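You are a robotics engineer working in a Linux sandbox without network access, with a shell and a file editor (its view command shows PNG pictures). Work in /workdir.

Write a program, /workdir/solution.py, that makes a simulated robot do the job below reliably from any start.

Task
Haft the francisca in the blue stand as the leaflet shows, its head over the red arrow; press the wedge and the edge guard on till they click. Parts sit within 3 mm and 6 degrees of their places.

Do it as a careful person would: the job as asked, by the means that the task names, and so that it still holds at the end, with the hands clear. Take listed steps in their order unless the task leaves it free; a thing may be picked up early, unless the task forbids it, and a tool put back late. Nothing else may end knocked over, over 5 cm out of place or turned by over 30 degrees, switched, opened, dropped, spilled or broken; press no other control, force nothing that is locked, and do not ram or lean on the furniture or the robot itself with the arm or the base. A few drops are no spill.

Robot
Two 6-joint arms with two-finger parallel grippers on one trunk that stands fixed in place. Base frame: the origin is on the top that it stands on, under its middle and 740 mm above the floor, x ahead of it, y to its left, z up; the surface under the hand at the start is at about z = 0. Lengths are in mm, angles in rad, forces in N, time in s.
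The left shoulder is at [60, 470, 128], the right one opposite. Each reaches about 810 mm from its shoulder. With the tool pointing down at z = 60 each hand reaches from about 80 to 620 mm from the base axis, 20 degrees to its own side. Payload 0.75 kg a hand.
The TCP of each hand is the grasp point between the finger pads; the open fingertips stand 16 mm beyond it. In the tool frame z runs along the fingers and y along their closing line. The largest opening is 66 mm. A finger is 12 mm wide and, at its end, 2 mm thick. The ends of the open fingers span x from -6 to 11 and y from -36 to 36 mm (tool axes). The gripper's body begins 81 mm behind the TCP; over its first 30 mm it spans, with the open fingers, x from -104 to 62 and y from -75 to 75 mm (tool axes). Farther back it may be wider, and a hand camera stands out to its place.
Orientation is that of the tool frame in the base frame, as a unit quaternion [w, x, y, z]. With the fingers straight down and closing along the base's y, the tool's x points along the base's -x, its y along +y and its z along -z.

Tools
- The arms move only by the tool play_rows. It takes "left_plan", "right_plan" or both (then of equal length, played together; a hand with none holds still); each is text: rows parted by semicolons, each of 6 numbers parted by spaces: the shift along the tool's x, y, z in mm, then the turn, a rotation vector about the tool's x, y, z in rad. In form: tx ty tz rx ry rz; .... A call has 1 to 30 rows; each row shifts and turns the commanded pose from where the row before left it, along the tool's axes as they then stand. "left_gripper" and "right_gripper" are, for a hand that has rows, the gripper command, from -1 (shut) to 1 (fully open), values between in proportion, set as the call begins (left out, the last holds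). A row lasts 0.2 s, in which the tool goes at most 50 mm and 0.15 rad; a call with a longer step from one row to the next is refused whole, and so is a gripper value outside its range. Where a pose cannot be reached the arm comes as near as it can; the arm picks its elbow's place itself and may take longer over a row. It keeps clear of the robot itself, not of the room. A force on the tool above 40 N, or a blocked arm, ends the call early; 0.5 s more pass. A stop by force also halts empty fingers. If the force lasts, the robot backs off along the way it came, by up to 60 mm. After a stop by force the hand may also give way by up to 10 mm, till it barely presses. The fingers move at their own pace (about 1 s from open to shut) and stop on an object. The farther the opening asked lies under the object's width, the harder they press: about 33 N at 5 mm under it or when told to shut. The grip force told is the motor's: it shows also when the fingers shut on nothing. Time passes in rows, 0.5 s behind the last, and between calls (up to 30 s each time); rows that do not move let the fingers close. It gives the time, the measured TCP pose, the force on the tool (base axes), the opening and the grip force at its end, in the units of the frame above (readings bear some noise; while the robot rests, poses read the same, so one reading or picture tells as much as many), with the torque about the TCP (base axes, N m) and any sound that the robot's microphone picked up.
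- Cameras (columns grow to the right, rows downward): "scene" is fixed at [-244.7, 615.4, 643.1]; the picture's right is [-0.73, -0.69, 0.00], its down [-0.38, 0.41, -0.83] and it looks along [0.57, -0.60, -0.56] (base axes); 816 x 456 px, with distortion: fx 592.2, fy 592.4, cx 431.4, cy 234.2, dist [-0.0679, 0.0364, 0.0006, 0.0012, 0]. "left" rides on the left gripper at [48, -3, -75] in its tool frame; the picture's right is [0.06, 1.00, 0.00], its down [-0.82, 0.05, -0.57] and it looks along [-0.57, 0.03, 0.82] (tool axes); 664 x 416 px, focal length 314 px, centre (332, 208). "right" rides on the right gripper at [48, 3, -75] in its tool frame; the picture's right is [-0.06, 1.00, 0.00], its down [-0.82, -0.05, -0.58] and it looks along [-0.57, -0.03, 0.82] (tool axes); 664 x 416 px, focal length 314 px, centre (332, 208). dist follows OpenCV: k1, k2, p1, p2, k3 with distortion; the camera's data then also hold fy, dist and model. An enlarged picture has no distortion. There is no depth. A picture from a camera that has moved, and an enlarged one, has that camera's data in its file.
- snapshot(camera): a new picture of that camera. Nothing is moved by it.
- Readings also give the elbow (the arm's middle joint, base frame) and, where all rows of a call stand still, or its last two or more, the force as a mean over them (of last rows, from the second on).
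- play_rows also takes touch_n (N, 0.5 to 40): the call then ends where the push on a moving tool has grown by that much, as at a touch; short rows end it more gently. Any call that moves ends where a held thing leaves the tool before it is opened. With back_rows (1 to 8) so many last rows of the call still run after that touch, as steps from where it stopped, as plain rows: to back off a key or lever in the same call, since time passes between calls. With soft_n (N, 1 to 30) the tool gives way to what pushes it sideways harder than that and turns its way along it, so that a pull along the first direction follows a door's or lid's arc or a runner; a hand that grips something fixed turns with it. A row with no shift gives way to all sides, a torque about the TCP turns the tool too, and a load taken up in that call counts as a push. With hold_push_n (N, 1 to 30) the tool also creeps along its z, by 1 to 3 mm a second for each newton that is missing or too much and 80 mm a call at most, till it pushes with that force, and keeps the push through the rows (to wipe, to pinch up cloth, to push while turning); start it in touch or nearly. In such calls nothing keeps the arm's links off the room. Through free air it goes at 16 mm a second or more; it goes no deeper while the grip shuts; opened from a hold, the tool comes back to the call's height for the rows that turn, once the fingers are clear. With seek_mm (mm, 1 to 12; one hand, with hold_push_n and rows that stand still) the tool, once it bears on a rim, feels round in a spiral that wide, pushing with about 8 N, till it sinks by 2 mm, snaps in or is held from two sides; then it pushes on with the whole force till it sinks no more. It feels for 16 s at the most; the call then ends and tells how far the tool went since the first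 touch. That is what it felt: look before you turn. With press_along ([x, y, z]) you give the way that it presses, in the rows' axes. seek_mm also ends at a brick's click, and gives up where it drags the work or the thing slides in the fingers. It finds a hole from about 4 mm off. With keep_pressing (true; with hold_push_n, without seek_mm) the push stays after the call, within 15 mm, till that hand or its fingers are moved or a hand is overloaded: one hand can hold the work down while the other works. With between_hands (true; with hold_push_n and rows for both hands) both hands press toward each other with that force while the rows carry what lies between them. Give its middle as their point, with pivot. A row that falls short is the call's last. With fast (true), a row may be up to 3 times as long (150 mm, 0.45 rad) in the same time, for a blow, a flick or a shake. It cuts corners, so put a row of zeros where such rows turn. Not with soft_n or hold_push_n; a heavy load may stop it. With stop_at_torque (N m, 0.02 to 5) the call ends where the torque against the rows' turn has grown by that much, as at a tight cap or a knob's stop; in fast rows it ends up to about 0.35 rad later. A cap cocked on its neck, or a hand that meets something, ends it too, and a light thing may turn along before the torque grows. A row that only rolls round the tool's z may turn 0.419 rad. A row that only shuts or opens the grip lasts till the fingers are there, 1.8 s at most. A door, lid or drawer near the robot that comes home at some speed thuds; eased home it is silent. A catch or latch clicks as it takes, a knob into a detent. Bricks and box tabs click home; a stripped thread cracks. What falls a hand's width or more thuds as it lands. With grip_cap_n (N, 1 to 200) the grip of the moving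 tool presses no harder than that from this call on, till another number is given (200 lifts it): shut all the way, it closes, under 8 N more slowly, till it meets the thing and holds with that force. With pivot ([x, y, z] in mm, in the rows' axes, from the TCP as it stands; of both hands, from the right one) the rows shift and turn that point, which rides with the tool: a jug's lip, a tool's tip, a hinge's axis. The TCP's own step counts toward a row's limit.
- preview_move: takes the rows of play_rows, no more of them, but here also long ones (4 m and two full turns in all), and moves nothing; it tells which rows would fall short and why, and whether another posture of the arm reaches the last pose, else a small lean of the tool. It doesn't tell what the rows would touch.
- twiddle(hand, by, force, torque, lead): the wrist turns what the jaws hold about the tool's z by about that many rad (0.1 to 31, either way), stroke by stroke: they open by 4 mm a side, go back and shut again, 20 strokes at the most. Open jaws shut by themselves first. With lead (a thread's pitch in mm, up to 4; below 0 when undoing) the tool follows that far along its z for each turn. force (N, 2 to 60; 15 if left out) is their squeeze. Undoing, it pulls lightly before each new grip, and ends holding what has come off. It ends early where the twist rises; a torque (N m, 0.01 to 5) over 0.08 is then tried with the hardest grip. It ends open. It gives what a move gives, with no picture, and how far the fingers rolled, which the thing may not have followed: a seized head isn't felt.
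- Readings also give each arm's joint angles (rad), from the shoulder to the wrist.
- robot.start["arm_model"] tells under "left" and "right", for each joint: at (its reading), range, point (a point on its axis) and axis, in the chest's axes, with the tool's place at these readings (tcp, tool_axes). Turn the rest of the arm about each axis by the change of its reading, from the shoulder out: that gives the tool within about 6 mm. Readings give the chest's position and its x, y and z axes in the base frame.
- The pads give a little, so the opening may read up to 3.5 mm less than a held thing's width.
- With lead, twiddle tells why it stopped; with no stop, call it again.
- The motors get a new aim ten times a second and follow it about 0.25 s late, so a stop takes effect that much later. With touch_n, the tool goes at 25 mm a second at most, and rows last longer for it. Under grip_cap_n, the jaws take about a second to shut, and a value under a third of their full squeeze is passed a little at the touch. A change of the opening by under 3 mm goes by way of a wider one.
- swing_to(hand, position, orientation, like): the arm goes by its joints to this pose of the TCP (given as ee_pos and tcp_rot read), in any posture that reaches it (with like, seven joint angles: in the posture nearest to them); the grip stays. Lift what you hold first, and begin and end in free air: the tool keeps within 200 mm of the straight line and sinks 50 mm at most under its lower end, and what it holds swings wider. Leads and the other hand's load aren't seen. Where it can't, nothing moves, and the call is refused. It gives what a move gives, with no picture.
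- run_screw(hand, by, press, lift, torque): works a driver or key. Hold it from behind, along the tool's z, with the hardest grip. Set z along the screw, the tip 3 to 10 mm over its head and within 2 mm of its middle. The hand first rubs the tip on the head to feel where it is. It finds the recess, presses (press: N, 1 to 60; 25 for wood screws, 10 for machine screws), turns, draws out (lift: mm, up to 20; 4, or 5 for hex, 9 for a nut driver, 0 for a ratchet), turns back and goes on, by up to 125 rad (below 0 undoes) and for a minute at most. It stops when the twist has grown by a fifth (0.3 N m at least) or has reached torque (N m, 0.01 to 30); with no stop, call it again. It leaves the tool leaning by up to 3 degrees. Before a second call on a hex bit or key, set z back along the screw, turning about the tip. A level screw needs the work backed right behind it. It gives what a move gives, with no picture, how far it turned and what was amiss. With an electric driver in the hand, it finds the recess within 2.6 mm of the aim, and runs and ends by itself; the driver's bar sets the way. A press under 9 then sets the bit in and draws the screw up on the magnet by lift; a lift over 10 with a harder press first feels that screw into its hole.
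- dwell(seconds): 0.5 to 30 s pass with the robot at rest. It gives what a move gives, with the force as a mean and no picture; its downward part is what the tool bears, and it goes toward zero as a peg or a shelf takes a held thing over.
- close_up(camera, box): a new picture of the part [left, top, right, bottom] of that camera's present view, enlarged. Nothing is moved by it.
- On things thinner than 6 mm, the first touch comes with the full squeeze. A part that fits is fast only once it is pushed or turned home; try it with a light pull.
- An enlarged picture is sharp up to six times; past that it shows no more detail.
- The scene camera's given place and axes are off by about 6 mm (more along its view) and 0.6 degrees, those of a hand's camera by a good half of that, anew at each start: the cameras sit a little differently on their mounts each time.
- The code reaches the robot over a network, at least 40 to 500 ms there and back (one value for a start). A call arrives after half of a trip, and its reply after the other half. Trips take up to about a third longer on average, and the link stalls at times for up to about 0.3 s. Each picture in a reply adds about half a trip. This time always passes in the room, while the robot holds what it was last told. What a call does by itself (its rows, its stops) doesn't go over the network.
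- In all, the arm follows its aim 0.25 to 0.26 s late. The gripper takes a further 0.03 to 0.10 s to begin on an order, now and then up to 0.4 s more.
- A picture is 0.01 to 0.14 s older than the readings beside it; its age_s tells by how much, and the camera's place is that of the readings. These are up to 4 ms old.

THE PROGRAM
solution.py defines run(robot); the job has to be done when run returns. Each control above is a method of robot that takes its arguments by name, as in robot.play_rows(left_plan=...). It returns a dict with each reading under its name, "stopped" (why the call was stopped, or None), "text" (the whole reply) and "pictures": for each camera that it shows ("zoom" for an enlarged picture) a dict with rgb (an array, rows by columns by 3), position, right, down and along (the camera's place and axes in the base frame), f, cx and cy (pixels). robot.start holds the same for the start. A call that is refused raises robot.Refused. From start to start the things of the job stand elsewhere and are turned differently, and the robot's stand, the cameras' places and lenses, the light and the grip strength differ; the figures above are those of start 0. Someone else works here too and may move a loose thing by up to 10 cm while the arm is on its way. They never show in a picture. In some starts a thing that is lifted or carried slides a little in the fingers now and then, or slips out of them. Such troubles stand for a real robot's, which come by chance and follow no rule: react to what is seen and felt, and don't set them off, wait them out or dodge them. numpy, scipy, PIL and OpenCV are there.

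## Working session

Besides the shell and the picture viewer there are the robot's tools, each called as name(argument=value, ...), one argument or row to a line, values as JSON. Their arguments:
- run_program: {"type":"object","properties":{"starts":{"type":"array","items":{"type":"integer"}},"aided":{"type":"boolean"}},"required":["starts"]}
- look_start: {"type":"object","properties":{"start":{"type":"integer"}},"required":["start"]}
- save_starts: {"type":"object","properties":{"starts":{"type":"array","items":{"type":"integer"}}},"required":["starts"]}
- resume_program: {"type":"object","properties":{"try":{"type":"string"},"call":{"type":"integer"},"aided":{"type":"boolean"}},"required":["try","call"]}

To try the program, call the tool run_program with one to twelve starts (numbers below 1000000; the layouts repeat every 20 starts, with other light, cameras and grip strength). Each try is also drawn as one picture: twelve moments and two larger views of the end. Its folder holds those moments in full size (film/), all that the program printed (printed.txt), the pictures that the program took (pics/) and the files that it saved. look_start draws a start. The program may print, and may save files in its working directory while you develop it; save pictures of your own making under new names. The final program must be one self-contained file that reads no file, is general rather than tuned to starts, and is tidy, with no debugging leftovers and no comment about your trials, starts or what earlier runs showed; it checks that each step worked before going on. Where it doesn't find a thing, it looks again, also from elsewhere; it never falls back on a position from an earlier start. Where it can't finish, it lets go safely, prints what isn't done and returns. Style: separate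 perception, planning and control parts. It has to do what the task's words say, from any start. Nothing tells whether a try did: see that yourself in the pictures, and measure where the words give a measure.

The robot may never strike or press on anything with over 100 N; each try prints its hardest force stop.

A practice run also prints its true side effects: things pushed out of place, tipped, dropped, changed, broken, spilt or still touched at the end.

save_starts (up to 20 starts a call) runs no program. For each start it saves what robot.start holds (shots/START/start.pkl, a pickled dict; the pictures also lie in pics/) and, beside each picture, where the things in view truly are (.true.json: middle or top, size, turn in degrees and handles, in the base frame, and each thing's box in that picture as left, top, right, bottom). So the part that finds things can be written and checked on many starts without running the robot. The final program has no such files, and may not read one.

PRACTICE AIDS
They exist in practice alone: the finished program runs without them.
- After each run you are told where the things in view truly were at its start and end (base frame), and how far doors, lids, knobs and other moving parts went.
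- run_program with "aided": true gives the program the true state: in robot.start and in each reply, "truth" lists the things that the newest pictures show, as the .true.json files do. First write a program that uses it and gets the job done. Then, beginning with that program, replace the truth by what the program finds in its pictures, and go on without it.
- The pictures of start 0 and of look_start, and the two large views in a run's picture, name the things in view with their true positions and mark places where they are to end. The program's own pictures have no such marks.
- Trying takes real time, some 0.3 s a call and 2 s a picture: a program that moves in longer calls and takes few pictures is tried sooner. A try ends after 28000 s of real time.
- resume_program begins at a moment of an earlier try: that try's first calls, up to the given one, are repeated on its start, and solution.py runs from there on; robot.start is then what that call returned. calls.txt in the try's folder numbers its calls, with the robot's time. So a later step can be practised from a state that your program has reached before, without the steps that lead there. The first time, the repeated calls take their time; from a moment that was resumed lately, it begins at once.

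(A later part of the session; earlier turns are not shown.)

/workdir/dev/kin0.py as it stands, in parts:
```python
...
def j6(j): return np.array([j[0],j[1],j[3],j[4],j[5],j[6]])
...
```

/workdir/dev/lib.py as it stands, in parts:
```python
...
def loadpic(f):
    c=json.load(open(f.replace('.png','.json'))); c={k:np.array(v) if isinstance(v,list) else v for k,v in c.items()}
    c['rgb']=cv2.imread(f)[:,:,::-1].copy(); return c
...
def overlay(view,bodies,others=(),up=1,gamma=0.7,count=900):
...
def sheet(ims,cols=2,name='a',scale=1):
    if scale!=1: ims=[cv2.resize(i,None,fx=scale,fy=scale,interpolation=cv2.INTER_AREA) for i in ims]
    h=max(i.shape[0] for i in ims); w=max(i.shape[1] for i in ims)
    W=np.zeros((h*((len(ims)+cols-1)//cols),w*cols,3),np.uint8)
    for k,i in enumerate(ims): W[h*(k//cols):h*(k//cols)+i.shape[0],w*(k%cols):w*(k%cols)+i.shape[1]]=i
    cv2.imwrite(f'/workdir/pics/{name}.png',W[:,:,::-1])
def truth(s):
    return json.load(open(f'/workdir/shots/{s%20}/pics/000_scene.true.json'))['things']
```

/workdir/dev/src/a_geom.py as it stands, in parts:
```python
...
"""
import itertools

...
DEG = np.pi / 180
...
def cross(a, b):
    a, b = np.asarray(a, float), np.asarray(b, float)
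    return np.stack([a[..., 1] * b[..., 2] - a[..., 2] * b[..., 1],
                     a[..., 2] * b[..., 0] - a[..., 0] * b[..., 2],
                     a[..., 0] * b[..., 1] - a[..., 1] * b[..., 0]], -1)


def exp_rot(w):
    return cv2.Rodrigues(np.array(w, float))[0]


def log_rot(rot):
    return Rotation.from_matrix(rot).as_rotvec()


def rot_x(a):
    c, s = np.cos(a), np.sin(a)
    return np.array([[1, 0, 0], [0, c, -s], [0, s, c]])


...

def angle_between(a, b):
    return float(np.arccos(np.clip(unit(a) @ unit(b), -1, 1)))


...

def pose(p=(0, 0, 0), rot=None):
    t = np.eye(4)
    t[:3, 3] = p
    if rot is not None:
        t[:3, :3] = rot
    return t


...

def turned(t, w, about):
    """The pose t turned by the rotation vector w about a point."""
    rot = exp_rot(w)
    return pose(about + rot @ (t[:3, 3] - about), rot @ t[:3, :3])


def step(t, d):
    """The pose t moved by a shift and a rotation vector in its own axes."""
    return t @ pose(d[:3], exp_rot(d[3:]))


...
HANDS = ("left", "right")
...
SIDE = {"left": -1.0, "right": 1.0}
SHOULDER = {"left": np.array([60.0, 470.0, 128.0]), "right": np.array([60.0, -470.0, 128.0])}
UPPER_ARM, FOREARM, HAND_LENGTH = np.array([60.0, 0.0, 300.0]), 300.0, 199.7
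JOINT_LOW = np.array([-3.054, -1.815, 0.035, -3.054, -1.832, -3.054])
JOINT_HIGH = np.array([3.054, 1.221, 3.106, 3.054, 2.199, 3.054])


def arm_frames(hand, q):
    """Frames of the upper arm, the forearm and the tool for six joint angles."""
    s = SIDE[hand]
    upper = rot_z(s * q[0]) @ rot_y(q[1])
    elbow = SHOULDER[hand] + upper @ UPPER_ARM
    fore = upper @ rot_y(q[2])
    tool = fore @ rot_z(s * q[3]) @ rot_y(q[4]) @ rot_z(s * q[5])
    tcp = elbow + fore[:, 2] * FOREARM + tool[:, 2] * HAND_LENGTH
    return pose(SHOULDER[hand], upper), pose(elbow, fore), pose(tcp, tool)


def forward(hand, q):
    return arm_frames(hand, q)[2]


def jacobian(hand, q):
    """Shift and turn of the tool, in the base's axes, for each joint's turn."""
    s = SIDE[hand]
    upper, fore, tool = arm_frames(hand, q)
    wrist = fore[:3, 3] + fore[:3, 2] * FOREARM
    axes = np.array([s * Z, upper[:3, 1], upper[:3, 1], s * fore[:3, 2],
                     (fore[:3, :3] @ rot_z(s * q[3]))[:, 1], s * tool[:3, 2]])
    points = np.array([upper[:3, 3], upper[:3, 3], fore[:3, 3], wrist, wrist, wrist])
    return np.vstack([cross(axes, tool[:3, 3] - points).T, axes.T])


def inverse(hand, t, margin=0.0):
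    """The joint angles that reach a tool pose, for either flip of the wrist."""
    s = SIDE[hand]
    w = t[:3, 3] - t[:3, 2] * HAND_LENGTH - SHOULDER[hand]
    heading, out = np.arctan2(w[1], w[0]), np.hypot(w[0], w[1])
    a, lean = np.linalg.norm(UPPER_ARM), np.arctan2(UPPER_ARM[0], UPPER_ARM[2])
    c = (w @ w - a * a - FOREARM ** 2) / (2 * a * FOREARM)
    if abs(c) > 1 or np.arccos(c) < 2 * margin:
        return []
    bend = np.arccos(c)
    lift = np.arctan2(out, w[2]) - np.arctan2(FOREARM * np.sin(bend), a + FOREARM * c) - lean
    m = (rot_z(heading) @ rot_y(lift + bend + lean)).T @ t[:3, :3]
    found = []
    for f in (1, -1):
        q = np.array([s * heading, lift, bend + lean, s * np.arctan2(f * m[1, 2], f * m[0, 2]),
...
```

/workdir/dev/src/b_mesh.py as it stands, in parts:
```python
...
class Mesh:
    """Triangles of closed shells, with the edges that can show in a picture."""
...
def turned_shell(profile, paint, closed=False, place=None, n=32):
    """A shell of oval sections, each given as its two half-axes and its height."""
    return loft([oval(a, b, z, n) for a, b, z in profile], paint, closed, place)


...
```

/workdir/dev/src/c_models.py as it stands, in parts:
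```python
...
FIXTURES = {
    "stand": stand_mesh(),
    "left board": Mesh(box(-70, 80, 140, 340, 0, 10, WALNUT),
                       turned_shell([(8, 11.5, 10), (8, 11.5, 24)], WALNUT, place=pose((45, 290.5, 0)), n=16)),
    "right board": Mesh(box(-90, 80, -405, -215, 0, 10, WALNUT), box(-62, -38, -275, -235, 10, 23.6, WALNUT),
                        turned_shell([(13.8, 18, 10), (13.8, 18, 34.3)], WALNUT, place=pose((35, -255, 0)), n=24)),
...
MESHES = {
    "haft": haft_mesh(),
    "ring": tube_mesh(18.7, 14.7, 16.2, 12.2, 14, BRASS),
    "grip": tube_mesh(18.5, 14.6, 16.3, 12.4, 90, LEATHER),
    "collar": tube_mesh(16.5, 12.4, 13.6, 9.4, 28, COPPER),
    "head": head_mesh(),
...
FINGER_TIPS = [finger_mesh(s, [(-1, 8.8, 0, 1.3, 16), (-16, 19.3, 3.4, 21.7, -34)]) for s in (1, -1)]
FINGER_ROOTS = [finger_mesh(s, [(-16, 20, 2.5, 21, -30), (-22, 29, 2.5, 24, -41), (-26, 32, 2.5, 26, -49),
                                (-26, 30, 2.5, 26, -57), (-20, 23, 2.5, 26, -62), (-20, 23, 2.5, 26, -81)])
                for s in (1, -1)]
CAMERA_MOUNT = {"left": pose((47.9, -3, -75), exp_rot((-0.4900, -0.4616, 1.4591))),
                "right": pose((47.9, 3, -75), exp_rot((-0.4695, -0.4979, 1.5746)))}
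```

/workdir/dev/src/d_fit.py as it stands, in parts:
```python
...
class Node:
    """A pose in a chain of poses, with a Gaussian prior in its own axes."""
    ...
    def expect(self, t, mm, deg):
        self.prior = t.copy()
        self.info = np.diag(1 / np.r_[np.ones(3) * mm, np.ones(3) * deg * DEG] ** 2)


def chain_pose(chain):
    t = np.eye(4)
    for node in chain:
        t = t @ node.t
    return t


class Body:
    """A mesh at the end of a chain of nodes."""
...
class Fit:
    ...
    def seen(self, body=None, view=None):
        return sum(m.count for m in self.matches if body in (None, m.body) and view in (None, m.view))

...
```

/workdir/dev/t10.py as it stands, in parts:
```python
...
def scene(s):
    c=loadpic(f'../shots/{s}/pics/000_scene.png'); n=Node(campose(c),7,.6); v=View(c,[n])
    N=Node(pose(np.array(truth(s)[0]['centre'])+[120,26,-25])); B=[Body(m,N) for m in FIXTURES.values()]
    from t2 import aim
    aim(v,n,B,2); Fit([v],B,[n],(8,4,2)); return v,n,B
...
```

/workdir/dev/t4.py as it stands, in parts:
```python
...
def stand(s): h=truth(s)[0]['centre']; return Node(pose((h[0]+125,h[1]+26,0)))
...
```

```bash
cd /workdir/dev; python3 - <<'E'
import re
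s=open('src/a_geom.py').read()
a=s.index('def rot_x(a)'); b=s.index('def angle_between')
s=s[:a]+'''def axis_rot(k, a):
    i, j = (k + 1) % 3, (k + 2) % 3
    rot = np.zeros(np.shape(a) + (3, 3))
    rot[..., k, k] = 1
    rot[..., i, i] = rot[..., j, j] = np.cos(a)
    rot[..., j, i], rot[..., i, j] = np.sin(a), -np.sin(a)
    return rot


rot_x, rot_y, rot_z = (functools.partial(axis_rot, k) for k in range(3))


'''+s[b:]
a=s.index('def pose(p='); b=s.index('def turned(')
s=s[:a]+'''def pose(p=(0, 0, 0), rot=np.eye(3)):
    t = np.zeros(np.broadcast_shapes(np.shape(p)[:-1], np.shape(rot)[:-2]) + (4, 4))
    t[..., :3, :3], t[..., :3, 3], t[..., 3, 3] = rot, p, 1
    return t


def inv(t):
    return np.linalg.inv(t)


def apply(t, points):
    points = np.asarray(points, float)
    if t.ndim == 2:
        return points @ t[:3, :3].T + t[:3, 3]
    return points @ np.swapaxes(t[..., :3, :3], -1, -2) + t[..., None, :3, 3]


def shifted(t, d):
    return pose(t[..., :3, 3] + d, t[..., :3, :3])


'''+s[b:]
a=s.index('def arm_frames'); 
s=s[:a]+'''def arm_frames(hand, q):
    """Frames of the upper arm, the forearm and the tool for six joint angles."""
    s, q = SIDE[hand], np.moveaxis(q, -1, 0)
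    upper = rot_z(s * q[0]) @ rot_y(q[1])
    elbow = SHOULDER[hand] + upper @ UPPER_ARM
    fore = upper @ rot_y(q[2])
    tool = fore @ rot_z(s * q[3]) @ rot_y(q[4]) @ rot_z(s * q[5])
    tcp = elbow + fore[..., 2] * FOREARM + tool[..., 2] * HAND_LENGTH
    return pose(SHOULDER[hand], upper), pose(elbow, fore), pose(tcp, tool)


def forward(hand, q):
    return arm_frames(hand, q)[2]


def jacobian(hand, q):
    """Shift and turn of the tool, in the base's axes, for each joint's turn."""
    s = SIDE[hand]
    upper, fore, tool = arm_frames(hand, q)
    wrist = fore[:3, 3] + fore[:3, 2] * FOREARM
    axes = np.array([s * Z, upper[:3, 1], upper[:3, 1], s * fore[:3, 2],
                     (fore[:3, :3] @ rot_z(s * q[3]))[:, 1], s * tool[:3, 2]])
    points = np.array([upper[:3, 3], upper[:3, 3], fore[:3, 3], wrist, wrist, wrist])
    return np.vstack([cross(axes, tool[:3, 3] - points).T, axes.T])


def inverse(hand, t):
    """Joint angles for tool poses, with the wrist bent its usual way; stretched where out of reach."""
    s = SIDE[hand]
    w = t[..., :3, 3] - t[..., :3, 2] * HAND_LENGTH - SHOULDER[hand]
    heading, out = np.arctan2(w[..., 1], w[..., 0]), np.hypot(w[..., 0], w[..., 1])
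    a, lean = np.linalg.norm(UPPER_ARM), np.arctan2(UPPER_ARM[0], UPPER_ARM[2])
    bend = np.arccos(np.clip(((w * w).sum(-1) - a * a - FOREARM ** 2) / (2 * a * FOREARM), -1, 1))
    lift = np.arctan2(out, w[..., 2]) - np.arctan2(FOREARM * np.sin(bend), a + FOREARM * np.cos(bend)) - lean
    m = np.swapaxes(rot_z(heading) @ rot_y(lift + bend + lean), -1, -2) @ t[..., :3, :3]
    return np.stack([s * heading, lift, bend + lean, s * np.arctan2(m[..., 1, 2], m[..., 0, 2]),
                     np.arccos(np.clip(m[..., 2, 2], -1, 1)), s * np.arctan2(m[..., 2, 1], -m[..., 2, 0])], -1)


def joint_room(q):
    """How far the joints are from the ends of their useful ranges (rad; below 0 outside)."""
    return np.minimum(q - JOINT_LOW, JOINT_HIGH - q).min(-1)
'''
s=s.replace("import itertools","import functools\nimport itertools")
s=s.replace("JOINT_LOW = np.array([-3.054, -1.815, 0.035, -3.054, -1.832, -3.054])\nJOINT_HIGH = np.array([3.054, 1.221, 3.106, 3.054, 2.199, 3.054])",
"JOINT_LOW = np.array([-1.0, -1.0, 0.55, -2.75, 0.28, -2.85])\nJOINT_HIGH = np.array([2.2, 1.15, 2.9, 2.75, 2.08, 2.85])")
open('src/a_geom.py','w').write(s)
E
cat > t12.py <<'E'
from lib import *
from kin0 import q2R,j6
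from t7 import toolpose,fingers
run='005_start19'
L=pickle.load(open(f'../runs/{run}/log.pkl','rb')); last=L[0][2]; st={}
for i,(n,k,r) in enumerate(L):
    if 'left_ee_pos' in r: last=r
    st[i]=last
ims=[]
for f in ('031_right','032_zoom','038_zoom','042_zoom'):
    c=loadpic(f'../runs/{run}/pics/{f}.png'); ims.append((255*(c['rgb']/255)**.5).astype(np.uint8)); print(c['rgb'].shape)
sheet(ims)
E
python3 t12.py; cat ../runs/005_start19/calls.txt | tail -16 | cut -c1-100
```

```text
(416, 664, 3)
(416, 664, 3)
(416, 664, 3)
(416, 664, 3)
21 26.5 s snapshot
22 26.8 s close_up
23 28.5 s play_rows
24 32.3 s play_rows
25 34.8 s play_rows
26 35.0 s snapshot
27 35.2 s close_up
28 36.6 s play_rows
29 37.9 s play_rows
30 38.8 s play_rows
31 39.0 s snapshot
32 39.3 s close_up
33 43.4 s play_rows
34 43.6 s snapshot
35 43.8 s close_up
36 44.1 s close_up
```

View /workdir/pics/a.png

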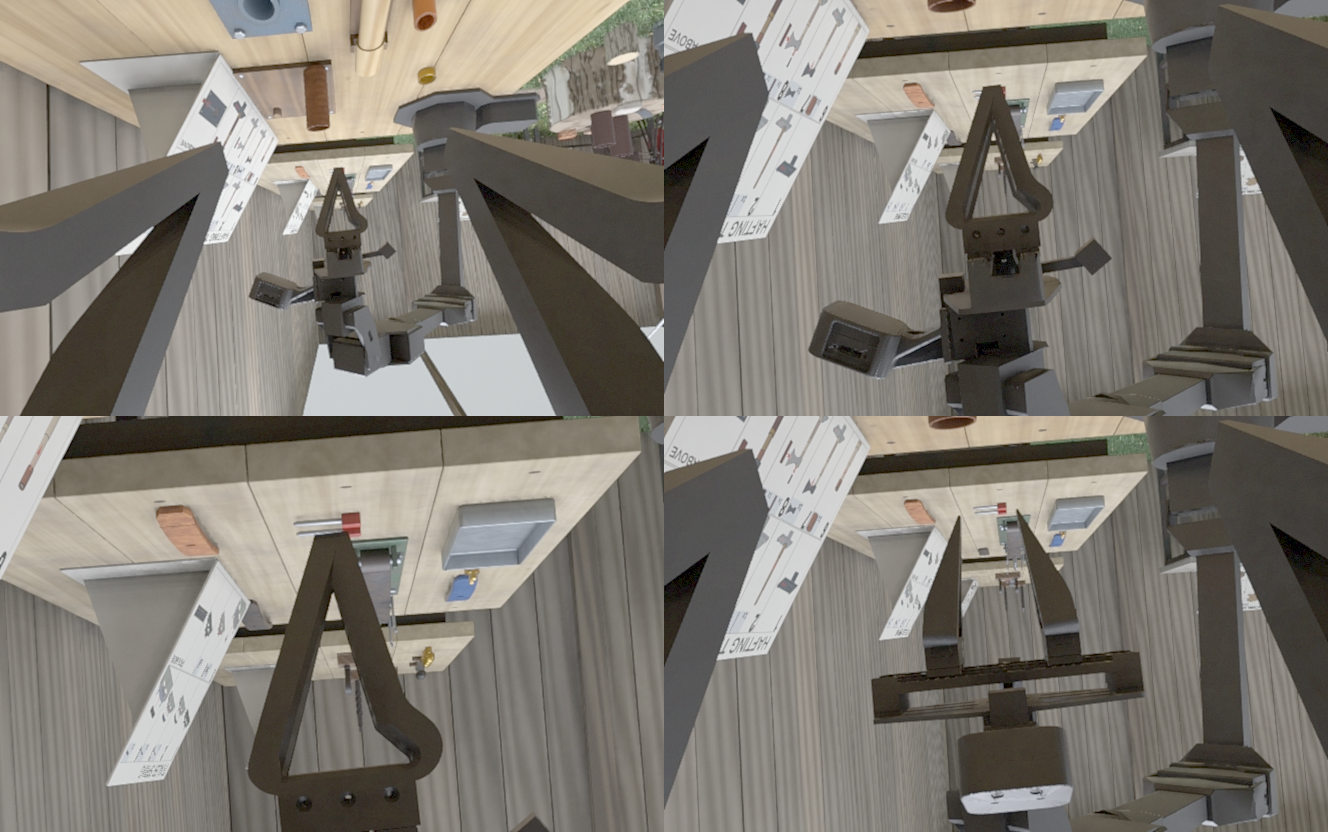

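```bash
cd /workdir/dev; cat ../runs/005_start19/pics/031_right.json; echo; cat ../runs/005_start19/pics/032_zoom.json; echo; cat ../runs/003_start2/pics/003_scene.json; echo; cat ../runs/003_start2/pics/004_zoom.json; echo; python3 - <<'E'
import pickle
L=pickle.load(open('../runs/003_start2/log.pkl','rb'))
for n,k,r in L[3:5]: print(n,k,{a:b for a,b in r.items() if a!='truth'})
E
```

```text
{"position": [297.4, -238.2, 253.2], "right": [-0.998, 0.0301, 0.055], "down": [0.0548, -0.0067, 0.9984], "along": [0.0304, 0.9996, 0.005], "f": 314.0, "cx": 332.0, "cy": 208.0, "age_s": 0.045}
{"position": [297.4, -238.2, 253.1], "right": [-0.998, 0.0302, 0.055], "down": [0.0549, -0.0067, 0.9984], "along": [0.0305, 0.9996, 0.0049], "f": 643.5, "cx": 315.6, "cy": 169.1, "age_s": 0.039}
{"position": [-346.7, -517.4, 612.2], "right": [0.6631, -0.7485, 0.0], "down": [-0.4106, -0.3637, -0.8361], "along": [0.6258, 0.5545, -0.5485], "f": 592.2, "cx": 431.4, "cy": 234.2, "fy": 592.4, "dist": [-0.0679, 0.0364, 0.0006, 0.0012, 0], "model": "radial", "age_s": 0.101}
{"position": [-346.7, -517.4, 612.2], "right": [0.6631, -0.7485, 0.0], "down": [-0.4106, -0.3637, -0.8361], "along": [0.6258, 0.5545, -0.5485], "f": 3509.8, "cx": 922.6, "cy": 156.1, "age_s": 0.098}
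snapshot {'camera': 'scene'} {'stopped': None, 'text': 'taken', 'taken': '', 'pictures': {'scene': {'position': array([-346.7, -517.4,  612.2]), 'right': array([ 0.6631, -0.7485,  0.    ]), 'down': array([-0.4106, -0.3637, -0.8361]), 'along': array([ 0.6258,  0.5545, -0.5485]), 'f': 592.2, 'cx': 431.4, 'cy': 234.2, 'fy': 592.4, 'dist': array([-0.0679,  0.0364,  0.0006,  0.0012,  0.    ]), 'model': 'radial', 'age_s': 0.101}}}
close_up {'camera': 'scene', 'box': [277, 208, 413, 284]} {'stopped': None, 'text': '5.93 times; it has an f, cx and cy of its own', '5.93 times; it has an f, cx and cy of its own': '', 'pictures': {'zoom': {'position': array([-346.7, -517.4,  612.2]), 'right': array([ 0.6631, -0.7485,  0.    ]), 'down': array([-0.4106, -0.3637, -0.8361]), 'along': array([ 0.6258,  0.5545, -0.5485]), 'f': 3509.8, 'cx': 922.6, 'cy': 156.1, 'age_s': 0.098}}}
```

```bash
cd /workdir/dev; python3 - <<'E'
s=open('src/c_models.py').read()
a=s.index('CAMERA_MOUNT =')
s=s[:a]+'''

class Solid:
    """A box, with its four edges along z rounded, that stands for a thing in tests of clearance."""

    def __init__(self, x0, x1, y0, y1, z0, z1, rounding=0.0, place=pose()):
        self.t = place @ pose(((x0 + x1) / 2, (y0 + y1) / 2, (z0 + z1) / 2))
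        self.half, self.rounding = np.abs([x1 - x0, y1 - y0, z1 - z0]) / 2, rounding

    def moved(self, t):
        other = copy.copy(self)
        other.t = t @ self.t
        return other

    def distance(self, points):
        d = np.abs((points - self.t[:3, 3]) @ self.t[:3, :3]) - self.half
        flat = d[:, :2] + self.rounding
        side = np.hypot(*np.maximum(flat, 0).T) + np.minimum(flat.max(1), 0) - self.rounding
        return np.hypot(np.maximum(side, 0), np.maximum(d[:, 2], 0)) + np.minimum(np.maximum(side, d[:, 2]), 0)

    def surface(self, spacing):
        """Points spread over the solid's faces."""
        grid = np.array(list(itertools.product(*(np.linspace(-h, h, int(2 * h / spacing) + 2) for h in self.half))))
        grid = grid[np.isclose(np.abs(grid), self.half).any(1)]
        core = np.clip(grid[:, :2], self.rounding - self.half[:2], self.half[:2] - self.rounding)
        out = np.linalg.norm(grid[:, :2] - core, axis=1, keepdims=True)
        grid[:, :2] = core + (grid[:, :2] - core) * np.minimum(self.rounding / np.maximum(out, 1e-9), 1)
        return apply(self.t, grid)

    def shell(self):
        a, b, h = self.half
        if self.rounding:
            return turned_shell([(a, b, -h), (a, b, h)], BLACK, place=self.t, n=12)
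        return box(-a, a, -b, b, -h, h, BLACK, self.t)


def rod(a, b, z0, z1, place=pose()):
    return Solid(-a, a, -b, b, z0, z1, min(a, b), place)


SOLIDS = {
    "haft": [rod(18, 13.4, 0, 68), rod(15, 10.9, 68, 235.5), rod(12.5, 8.5, 235.5, 312)],
    "ring": [rod(18.7, 14.7, -7, 7)],
    "grip": [rod(18.5, 14.6, -45, 45)],
    "collar": [rod(16.5, 12.4, -14, 14)],
    "head": [Solid(-23, 19.7, -13.7, 13.7, 0, 37.6, 12), Solid(17, 56, -7, 7, 8, 42), Solid(55, 90, -5, 5, 11, 62),
             Solid(88, 121, -3, 3, -2, 80)],
    "wedge": [Solid(-10, 10, -3.2, 3.2, 0, 43)],
    "guard": [Solid(-49, 49, -6.6, 6.6, -14, 13.6)],
}
FIXTURE_SOLIDS = [
    Solid(-50, 50, -115, 60, -20, 8), rod(21.3, 25.8, 0, 15.8),
    *(rod(7, 7, 0, 12.8, pose((x, y, 0))) for x in (-37, 37) for y in (-102, 47)),
    Solid(-70, 80, 140, 340, -20, 10), rod(8, 11.5, 0, 24, pose((45, 290.5, 0))),
    Solid(-90, 80, -405, -215, -20, 10), Solid(-62, -38, -275, -235, 0, 23.6), rod(13.8, 18, 0, 34.3, pose((35, -255, 0))),
    Solid(-144, -96, -114.5, 92, -20, 4), Solid(-144, -96, -87.5, -72.5, 0, 20.5), Solid(-144, -96, 77.5, 92.5, 0, 20.5),
]
PLACES = {"haft": pose((-120, 130, 25), rot_x(np.pi / 2) @ rot_z(0.21)),
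          "head": pose((35, -255, 34.5), rot_z(-np.pi / 2)), "wedge": pose((-50, -255, 10), rot_z(-np.pi / 2))}

PANEL = pose((0, -96.4, 6.1), rot_x(-0.522))
LEAFLET = Mesh(box(-211, 211, 0, 1, 0, 293.5, OTHER_PAINT, PANEL))
LEAFLET_SOLIDS = [Solid(-211, 211, 0, 40, -7, 294, place=PANEL), Solid(-211, 211, -60, 97, 0, 60),
                  Solid(-211, 211, 20, 97, 0, 200)]

TABLE = Solid(-900, 1500, -1500, 1500, -400, 0)
WALLS = [Solid(690, 1500, -1500, 1500, 0, 1500), Solid(-900, 1500, -1500, -605, 0, 1500),
         Solid(-900, 1500, 605, 1500, 0, 1500)]
TRUNK = [rod(43, 43, 0, 40), rod(36, 36, 40, 100), rod(24, 24, 0, 700, pose((-3, 0, 103), rot_y(-19 * DEG)))]
ARM_BASES = [solid.moved(pose(SHOULDER[hand] * [1, 1, 0])) for hand in HANDS
             for solid in (rod(116, 116, 0, 14), rod(72, 72, 0, 80), Solid(-205, 0, -60, 60, 0, 58))]

UPPER_ARM_SOLIDS = [Solid(-32, 32, -50, 50, -45, 70), Solid(-21, 21, -21, 21, 70, 250), Solid(-25, 80, -46, 46, 250, 325)]
FOREARM_SOLIDS = [Solid(-24, 24, -46, 46, -20, 70), Solid(-24, 24, -26, 26, 70, 230), Solid(-30, 30, -36, 36, 230, 320)]
GRIPPER_SOLIDS = [Solid(-28, 30, -75, 75, -108, -81), Solid(-32, 32, -32, 32, -200, -108),
                  Solid(-104, -55, -26, 26, -147, -100, 8), Solid(-55, -30, -15, 15, -150, -115),
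                  Solid(30, 64, -13, 13, -93, -69)]
LINK_SOLIDS = (UPPER_ARM_SOLIDS, FOREARM_SOLIDS, GRIPPER_SOLIDS)
LINK_MESHES = [Mesh(*(solid.shell() for solid in solids)) for solids in LINK_SOLIDS]
TRUNK_MESH = Mesh(*(solid.shell() for solid in TRUNK + ARM_BASES))
OPEN = 66.0
'''
open('src/c_models.py','w').write(s)
s=open('src/a_geom.py').read().replace("import functools","import copy\nimport functools"); open('src/a_geom.py','w').write(s)
E
cat > t13.py <<'E'
from t10 import *
from kin0 import j6
ims=[]
for s in (0,11,5,9):
    v,n,B=scene(s); L=[t for t in truth(s) if t['name']=='leaflet'][0]; LN=Node(pose(L['centre'][:2]+[0],rot_z(L['yaw']*DEG)))
    st=pickle.load(open(f'../shots/{s}/start.pkl','rb')); bs=[Body(TRUNK_MESH),Body(LEAFLET,LN)]
    for h in HANDS: bs+=[Body(m,Node(f)) for m,f in zip(LINK_MESHES,arm_frames(h,j6(st[h+'_joint angles'])))]
    ims.append(overlay(v,bs,count=2500,gamma=.55))
sheet(ims)
m=MESHES['head']; a,b,c=(m.v[m.f[:,i]] for i in range(3)); V=(cross(a,b)*c).sum(1)/6; print(V.sum(),((a+b+c)/4*V[:,None]).sum(0)/V.sum())
E
python3 t13.py
```

```text
54778.720159384015 [42.11  0.   26.81]
```

View /workdir/pics/a.png

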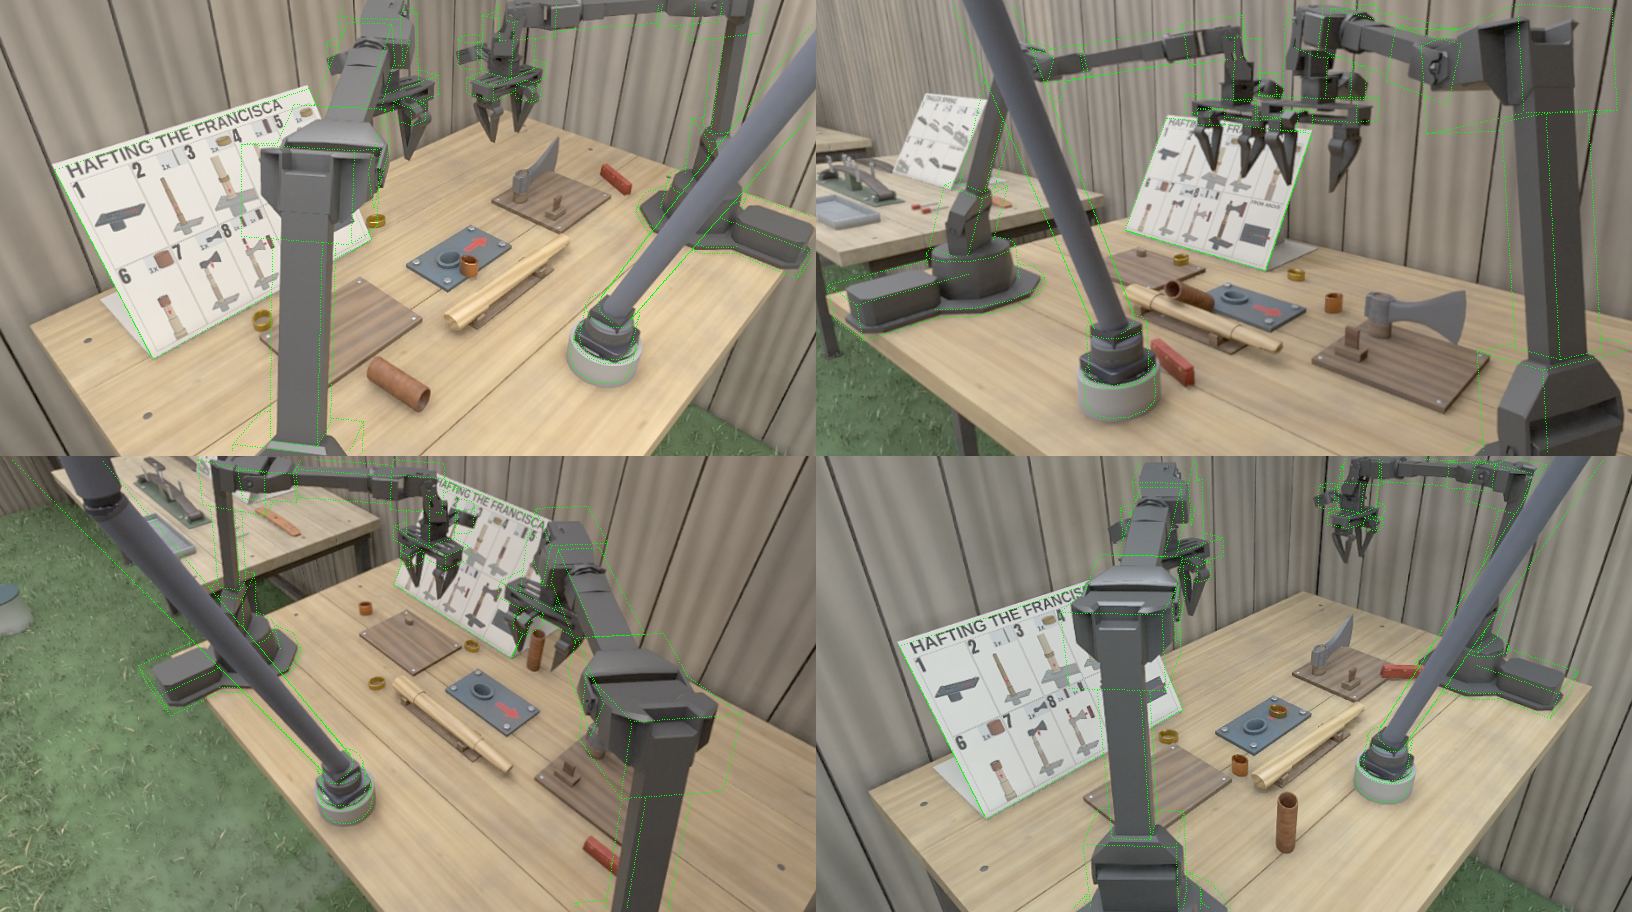

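```bash
cd /workdir/dev; python3 - <<'E'
s=open('src/c_models.py').read()
s=s.replace("Solid(-21, 21, -21, 21, 70, 250), Solid(-25, 80, -46, 46, 250, 325)","Solid(-18, 18, -19, 19, 70, 250), Solid(-22, 75, -38, 38, 250, 322)")
s=s.replace("Solid(-24, 24, -46, 46, -20, 70), Solid(-24, 24, -26, 26, 70, 230)","Solid(-22, 22, -38, 38, -20, 70), Solid(-20, 20, -24, 24, 70, 230)")
s=s.replace("-1500, -605","-1500, -622").replace("1500, 605, 1500","1500, 622, 1500")
open('src/c_models.py','w').write(s)
E
cat > src/e_world.py <<'E'


# ======================================================================================
# What is known of the robot and the room
# ======================================================================================

class Calibration:
    """How a hand truly stands for its joint readings: a Kalman filter on its offsets.

    The state holds six joint offsets, the offset of the arm's base, that of the tool,
    and an offset of the tool that holds only near the posture at which it was seen.
    """

    SPREAD = np.r_[np.array([1.0, 1.0, 1.0, 2.5, 2.0, 3.0]) * DEG,
                   [5.0] * 3, [0.4 * DEG] * 3, [0.4] * 3, [0.3 * DEG] * 3, [0.8] * 3, [0.25 * DEG] * 3]

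    def __init__(self, side):
        self.side, self.mean, self.cov = side, np.zeros(24), np.diag(self.SPREAD ** 2)

    def frames(self):
        shoulder = pose(SHOULDER[self.side])
        return step(shoulder, self.mean[6:12]) @ inv(shoulder), step(pose(), self.mean[12:18] + self.mean[18:])

    def tool(self, q):
        base, tool = self.frames()
        return base @ forward(self.side, q + self.mean[:6]) @ tool

    def joints(self, t):
        base, tool = self.frames()
        return inverse(self.side, inv(base) @ t @ inv(tool)) - self.mean[:6]

    def slopes(self, q):
        t = self.tool(q)
        base = np.eye(6)
        base[:3, 3:] = cross(np.eye(3), t[:3, 3] - SHOULDER[self.side]).T
        own = np.kron(np.eye(2), t[:3, :3].T)
        return np.hstack([own @ jacobian(self.side, q + self.mean[:6]), own @ base, np.eye(6), np.eye(6)])

    def node(self, node, q):
        """Sets a node to the tool's pose, with its uncertainty."""
        slopes = self.slopes(q)
        node.t = node.prior = self.tool(q)
        node.info = np.linalg.inv(slopes @ self.cov @ slopes.T)

    def learn(self, node, q, covariance):
        """Takes over what a fit has made of the tool's node."""
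        gain = self.cov @ self.slopes(q).T @ node.info
        self.mean = self.mean + gain @ gap(node.prior, node.t)
        self.cov = self.cov - gain @ (np.linalg.inv(node.info) - covariance) @ gain.T
        self.node(node, q)

    def travel(self, way, spread=1.0):
        """Lets the local offset fade over a way of the joints (rad)."""
        keep = np.r_[np.ones(18), np.full(6, np.exp(-way / 0.6))]
        self.mean = self.mean * keep
        self.cov = self.cov * np.outer(keep, keep) + np.diag((1 - keep ** 2) * (spread * self.SPREAD) ** 2)


class ArmState:
    """An arm as it stands now: joint readings, true tool pose, opening, and what it holds."""

    def __init__(self, side, reading):
        self.side, self.calibration, self.held, self.q = side, Calibration(side), None, None
        self.node, self.fingers = Node(pose()), [Node(pose()), Node(pose())]
        self.links = [Node(pose()), Node(pose()), self.node]
        self.tips = [Body(mesh, self.node, finger) for mesh, finger in zip(FINGER_TIPS, self.fingers)]
        self.roots = [Body(mesh, self.node, finger) for mesh, finger in zip(FINGER_ROOTS, self.fingers)]
        self.bodies = [Body(mesh, link) for mesh, link in zip(LINK_MESHES, self.links)]
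        self.update(reading)
        self.mount = Node(inv(forward(side, self.q)) @ camera_pose(reading["pictures"][side]), 3, 0.3)

    def update(self, reading):
        w, x, y, z = reading[self.side + "_tcp_rot"]
        q = inverse(self.side, pose(reading[self.side + "_ee_pos"], Rotation.from_quat([x, y, z, w]).as_matrix()))
        if self.q is not None:
            self.calibration.travel(np.abs(q - self.q).max(), 2.5 if self.held and self.held.kind == "head" else 1.0)
        self.q, self.width = q, float(reading[self.side + "_gripper_width"])
        self.force = np.array(reading[self.side + "_force"], float)
        self.calibration.node(self.node, q)
        self.links[0].t, self.links[1].t, _ = arm_frames(self.side, self.posture)
        for finger, sign in zip(self.fingers, (1, -1)):
            finger.t = pose((0, sign * self.width / 2, 0))

    @property
    def t(self):
        return self.node.t

    @property
    def posture(self):
        """The joint angles at which a flawless arm would have its tool where this one's is."""
        return inverse(self.side, self.t)

    def solids(self):
        half = self.width / 2 + 24
        fingers = [Solid(-26, 32, -half, half, -81, -30), Solid(-12, 16, -half + 6, half - 6, -30, 16)]
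        return [solid.moved(link.t) for link, solids in zip(self.links + [self.node], LINK_SOLIDS + (fingers,))
                for solid in solids]


class Part(Body):
    """One of the loose things. Its pose hangs from the room, a hand or the part that carries it."""

    def __init__(self, kind, name=None):
        self.kind, self.name, self.node = kind, name or kind, Node(pose())
        super().__init__(MESHES[kind], self.node)
        self.known, self.fitted = False, False

    def put(self, t, parents=(), mm=1.0, deg=1.0):
        """Sets the part's pose in the room, from now on riding with the parents."""
        self.chain, self.known = [*parents, self.node], True
        self.node.t = inv(chain_pose(parents)) @ t
        self.node.expect(self.node.t, mm, deg)

    def solids(self, t=None):
        return [solid.moved(self.t if t is None else t) for solid in SOLIDS[self.kind]]


class World:
    def __init__(self, reading):
        self.arms = {side: ArmState(side, reading) for side in HANDS}
        self.scene = Node(camera_pose(reading["pictures"]["scene"]), 8, 0.7)
        self.stand, self.leaflet = Node(pose()), None
        self.fixtures = [Body(mesh, self.stand) for mesh in FIXTURES.values()]
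        self.trunk = Body(TRUNK_MESH)
        self.haft, self.grip, self.collar, self.head, self.wedge, self.guard = (
            Part(kind) for kind in ("haft", "grip", "collar", "head", "wedge", "guard"))
        self.rings = [Part("ring"), Part("ring")]
        self.parts = [self.haft, *self.rings, self.grip, self.collar, self.head, self.wedge, self.guard]

    def known_parts(self, but=()):
        return [part for part in self.parts if part.known and part not in but]

    def fixed_solids(self):
        leaflet = [solid.moved(self.leaflet.t) for solid in LEAFLET_SOLIDS] if self.leaflet else []
        return [TABLE, *WALLS, *TRUNK, *ARM_BASES, *leaflet, *(solid.moved(self.stand.t) for solid in FIXTURE_SOLIDS)]

    def solids(self, but=()):
        return self.fixed_solids() + [solid for part in self.known_parts(but) for solid in part.solids()]

    def blockers(self, camera):
        """What may stand in a camera's sight, other than the things of the job."""
        found = [self.trunk] + ([self.leaflet] if self.leaflet else [])
        for side, arm in self.arms.items():
            found += arm.tips + arm.roots + (arm.bodies[:2] if side == camera else arm.bodies)
        return found


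def camera_pose(picture):
    u, _, v = np.linalg.svd(np.c_[picture["right"], picture["down"], picture["along"]])
    return pose(picture["position"], u @ v)
E
cat > src/g_plan.py <<'E'


# ======================================================================================
# Planning
# ======================================================================================

def finger_points():
    """Points on the finger at +y, as it stands when shut."""
    sections = [(16, -1, 8.8, 0, 1.3), (-34, -16, 19.3, 3.4, 21.7), (-49, -26, 32, 2.5, 26), (-81, -22, 25, 2.5, 26)]
    z, *limits = np.array(sections[::-1]).T
    points = []
    for at in (16, 12, 8, 3, -2, -8, -14, -21, -28, -35, -42, -49, -59, -70):
        x0, x1, y0, y1 = (np.interp(at, z, limit) for limit in limits)
        points += [(x, y, at) for x in np.linspace(x0, x1, 3 if at > -25 else 4) for y in (y0, y1)]
    return np.array(points)


FINGER_POINTS = finger_points()
LINK_POINTS = [np.vstack([solid.surface(spacing) for solid in solids])
               for solids, spacing in ((UPPER_ARM_SOLIDS[1:], 45), (FOREARM_SOLIDS, 40), (GRIPPER_SOLIDS, 19))]
PART_POINTS = {kind: np.vstack([solid.surface(10) for solid in solids]) for kind, solids in SOLIDS.items()}
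FAR = 30.0


def clearance(points, solids, far=FAR):
    """For each set of points, its least distance from the solids, up to far."""
    flat = points.reshape(-1, 3)
    least = np.full(len(flat), far)
    columns, low, high = np.ascontiguousarray(flat.T), flat.min(0), flat.max(0)
    for solid in solids:
        reach = np.abs(solid.t[:3, :3]) @ solid.half + far
        a, b = solid.t[:3, 3] - reach, solid.t[:3, 3] + reach
        if (a < high).all() and (b > low).all():
            near = np.nonzero((columns[2] < b[2]) & (columns[1] > a[1]) & (columns[1] < b[1])
                              & (columns[0] > a[0]) & (columns[0] < b[0]) & (columns[2] > a[2]))[0]
            least[near] = np.minimum(least[near], solid.distance(flat[near]))
    return least.reshape(points.shape[:-1]).min(-1)


def hand_clearance(tools, opening, solids):
    """The room left round the fingers and, less a margin, round the gripper's body."""
    finger = FINGER_POINTS + [0, opening / 2, 0]
    return np.minimum(clearance(apply(tools, np.vstack([finger, finger * [1, -1, 1]])), solids),
                      clearance(apply(tools, LINK_POINTS[2]), solids, FAR + 3) - 3)


def arm_clearance(side, q, opening, solids, load=None):
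    """The room left round a whole arm, with the points of its load (tool axes), in these postures."""
    upper, fore, tool = arm_frames(side, q)
    links = np.concatenate([apply(upper, LINK_POINTS[0]), apply(fore, LINK_POINTS[1])], -2)
    room = np.minimum(hand_clearance(tool, opening, solids), clearance(links, solids, FAR + 5) - 5)
    front = LINK_POINTS[2][LINK_POINTS[2][:, 2] > -150]
    if load is not None:
        room = np.minimum(room, clearance(apply(tool, load), solids))
        front = np.vstack([front, load[::4]])
    own = np.minimum(clearance(apply(inv(fore) @ tool, front), FOREARM_SOLIDS[:2]) * 3,
                     clearance(apply(inv(upper) @ tool, front), UPPER_ARM_SOLIDS))
    return np.where(joint_room(q) < 0, -FAR, np.minimum(room, own))


def line(a, b, spacing=10.0):
    """Poses on the straight way from a to b, both included."""
    turn = log_rot(a[:3, :3].T @ b[:3, :3])
    count = int(max(np.linalg.norm(b[:3, 3] - a[:3, 3]), 200 * np.linalg.norm(turn)) / spacing) + 2
    return np.array([pose(a[:3, 3] + s * (b[:3, 3] - a[:3, 3]), a[:3, :3] @ exp_rot(s * turn))
                     for s in np.linspace(0, 1, count)])


def joint_line(a, b, spacing=0.05):
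    return np.linspace(a, b, int(np.abs((b - a) * [1, 1, 0.8, 0.5, 0.5, 0.4]).max() / spacing) + 2)


def smooth(q):
    """Whether the joints follow a row of near poses without a leap or a limit."""
    return joint_room(q).min() >= 0 and np.abs(np.diff(q, axis=0)).max(initial=0) < 0.22


class Router:
    """Finds a way of one arm, in its joints, that keeps clear of the solids."""

    def __init__(self, side, opening, solids, load=None):
        self.room = functools.partial(arm_clearance, side, opening=opening, solids=solids, load=load)
        self.side, self.random = side, np.random.default_rng(0)

    def free(self, a, b):
        """Whether a leg keeps the margin, which shrinks to the room that there is at the way's ends."""
        q = joint_line(a, b)
        need = np.min([room - 1 + 60 * np.abs(q - end).max(1) for end, room in self.ends], 0)
        return bool((self.room(q) >= np.minimum(need, self.margin)).all())

    def route(self, start, goal):
        start = np.clip(start, JOINT_LOW, JOINT_HIGH)
        self.ends = list(zip((start, goal), self.room(np.array([start, goal]))))
        for self.margin in (27.0, 16.0):
            corners = [start, goal] if self.free(start, goal) else self.search(start, goal)
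            if corners:
                corners = self.shorten(corners)
                return np.vstack([joint_line(a, b) for a, b in zip(corners, corners[1:])])
        return None

    def search(self, start, goal):
        """Grows a tree from either end, at first by lifting and backing the hand, till they meet."""
        trees = [[[start]], [[goal]]]
        hints = [(k, inverse(self.side, shifted(t, up * Z - back * t[:3, 2])))
                 for up, back in ((90, 0), (40, 70), (180, 40), (0, 120), (260, 0))
                 for k, t in enumerate(forward(self.side, np.array([start, goal])))]
        for n in range(400):
            k, q = hints[n] if n < len(hints) else (n % 2, None)
            branch = trees[k][0]
            if q is None:
                branch = trees[k][self.random.integers(len(trees[k]))]
                q = branch[-1] + self.random.normal(size=6) * [0.35, 0.3, 0.35, 0.7, 0.5, 0.7]
            q = np.clip(q, JOINT_LOW, JOINT_HIGH)
            if self.room(q[None])[0] < self.margin or not self.free(branch[-1], q):
                continue
            trees[k].append(branch + [q])
            for other in sorted(trees[1 - k], key=lambda path: np.abs(path[-1] - q).sum())[:3]:
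                if self.free(q, other[-1]):
                    return (trees[k][-1] + other[::-1])[::1 - 2 * k]
        return None

    def shorten(self, corners):
        kept, i = [corners[0]], 0
        while i < len(corners) - 1:
            i = next(j for j in range(len(corners) - 1, i, -1) if j == i + 1 or self.free(corners[i], corners[j]))
            kept.append(corners[i])
        return kept
E
cat > src/k_control.py <<'E'


# ======================================================================================
# Control
# ======================================================================================

class Trouble(Exception):
    """A step did not work."""


class Arm:
    """Drives one arm so that its tool truly gets where it is sent, in spite of sag and friction."""

    FRICTION = np.array([0.27, 0.43, 0.52, 0.2, 0.18, 0.27]) * DEG

    def __init__(self, robot, world, side):
        self.robot, self.world, self.side, self.state = robot, world, side, world.arms[side]
        self.sag = np.array([0, -0.55, -0.65, 0, 0, 0]) * DEG
        self.aim, self.aim_known, self.heard = self.state.q + self.sag, False, ""

    def note(self, reply):
        for state in self.world.arms.values():
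            state.update(reply)
        self.heard += " ".join(row for row in reply["text"].split("\n") if "sound" in row or "heard" in row)
        return reply

    def anchor(self):
        """Tells the robot the commanded pose outright, which a stop leaves known only roughly."""
        if not self.aim_known:
            t, q = forward(self.side, self.aim), self.aim
            x, y, z, w = Rotation.from_matrix(t[:3, :3]).as_quat()
            self.note(self.robot.swing_to(hand=self.side, position=t[:3, 3].tolist(), orientation=[w, x, y, z],
                                          like=[*q[:2].tolist(), 0.0, *q[2:].tolist()]))
            self.aim_known = True

    def play(self, aims, speed=40.0, **options):
        """Sends joint aims as rows of at most this length. Returns why the arm stopped, or None."""
        dense = np.vstack([joint_line(a, b, 0.01)[1:] for a, b in zip([self.aim, *aims], aims)])
        tools = forward(self.side, np.vstack([self.aim, dense]))
        shifts = np.linalg.norm(np.diff(tools[:, :3, 3], axis=0), axis=1)
        turns = Rotation.from_matrix(np.swapaxes(tools[:-1, :3, :3], 1, 2) @ tools[1:, :3, :3]).magnitude()
        way = np.cumsum(np.maximum(shifts / speed, turns / min(0.11, speed / 250)))
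        marks = np.unique(np.r_[np.searchsorted(way, np.arange(1, way[-1])), len(way) - 1])
        for first in range(0, len(marks), 30):
            q = np.vstack([self.aim, dense[marks[first:first + 30]]])
            t = forward(self.side, q)
            rows = ";".join(" ".join("%.5f" % v for v in gap(a, b)) for a, b in zip(t, t[1:]))
            reply = self.note(self.robot.play_rows(**{self.side + "_plan": rows}, **options))
            self.aim = q[-1]
            if reply["stopped"]:
                self.aim, self.aim_known = self.state.q + self.sag, False
                return reply["stopped"]
        return None

    def follow(self, tools, free=True, force=None, **options):
        """Takes the tool through true poses. In free air the sag is learnt from where it ends."""
        q = self.state.calibration.joints(np.asarray(tools))
        lead = np.clip(np.diff(np.vstack([self.state.q, q]), axis=0) / (0.12 * DEG), -1, 1)
        stopped = self.play(q + self.sag + lead * self.FRICTION, **options)
        if free and not stopped:
            self.sag += 0.6 * (np.abs(lead[-1]) > 0.7) * np.clip(q[-1] - self.state.q, -2 * DEG, 2 * DEG)
        return stopped

    def settle(self, t, mm=0.9, tries=4):
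        """Corrects the tool's pose till it is this near to t."""
        for _ in range(tries):
            shift, turn = distance(self.state.t, t)
            if shift < mm and turn < mm * DEG:
                return
            if self.follow([t]):
                raise Trouble("the %s arm is blocked" % self.side)

    def slide(self, t, **options):
        """Moves the tool straight to t."""
        return self.follow(line(self.state.t, t)[1:], **options)

    def grip(self, opening):
        command = float(np.clip(2 * opening / OPEN - 1, -1, 1))
        self.note(self.robot.play_rows(**{self.side + "_plan": "0 0 0 0 0 0", self.side + "_gripper": command}))

    def obstacles(self):
        return self.world.solids(but=[self.state.held]) + self.world.arms[OTHER[self.side]].solids()

    def travel(self, t):
        """Takes the tool to t by a way that is clear of all things."""
        state, held = self.state, self.state.held
        load = apply(held.node.t, PART_POINTS[held.kind]) if held else None
        q = Router(self.side, state.width, self.obstacles(), load).route(state.posture, inverse(self.side, t))
        if q is None:
            raise Trouble("the %s arm finds no clear way" % self.side)
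        self.anchor()
        stopped = self.follow(forward(self.side, q[1:]), speed=22.0 if held else 36.0)
        if stopped:
            raise Trouble(stopped)
E
```

```text
(no output)
```

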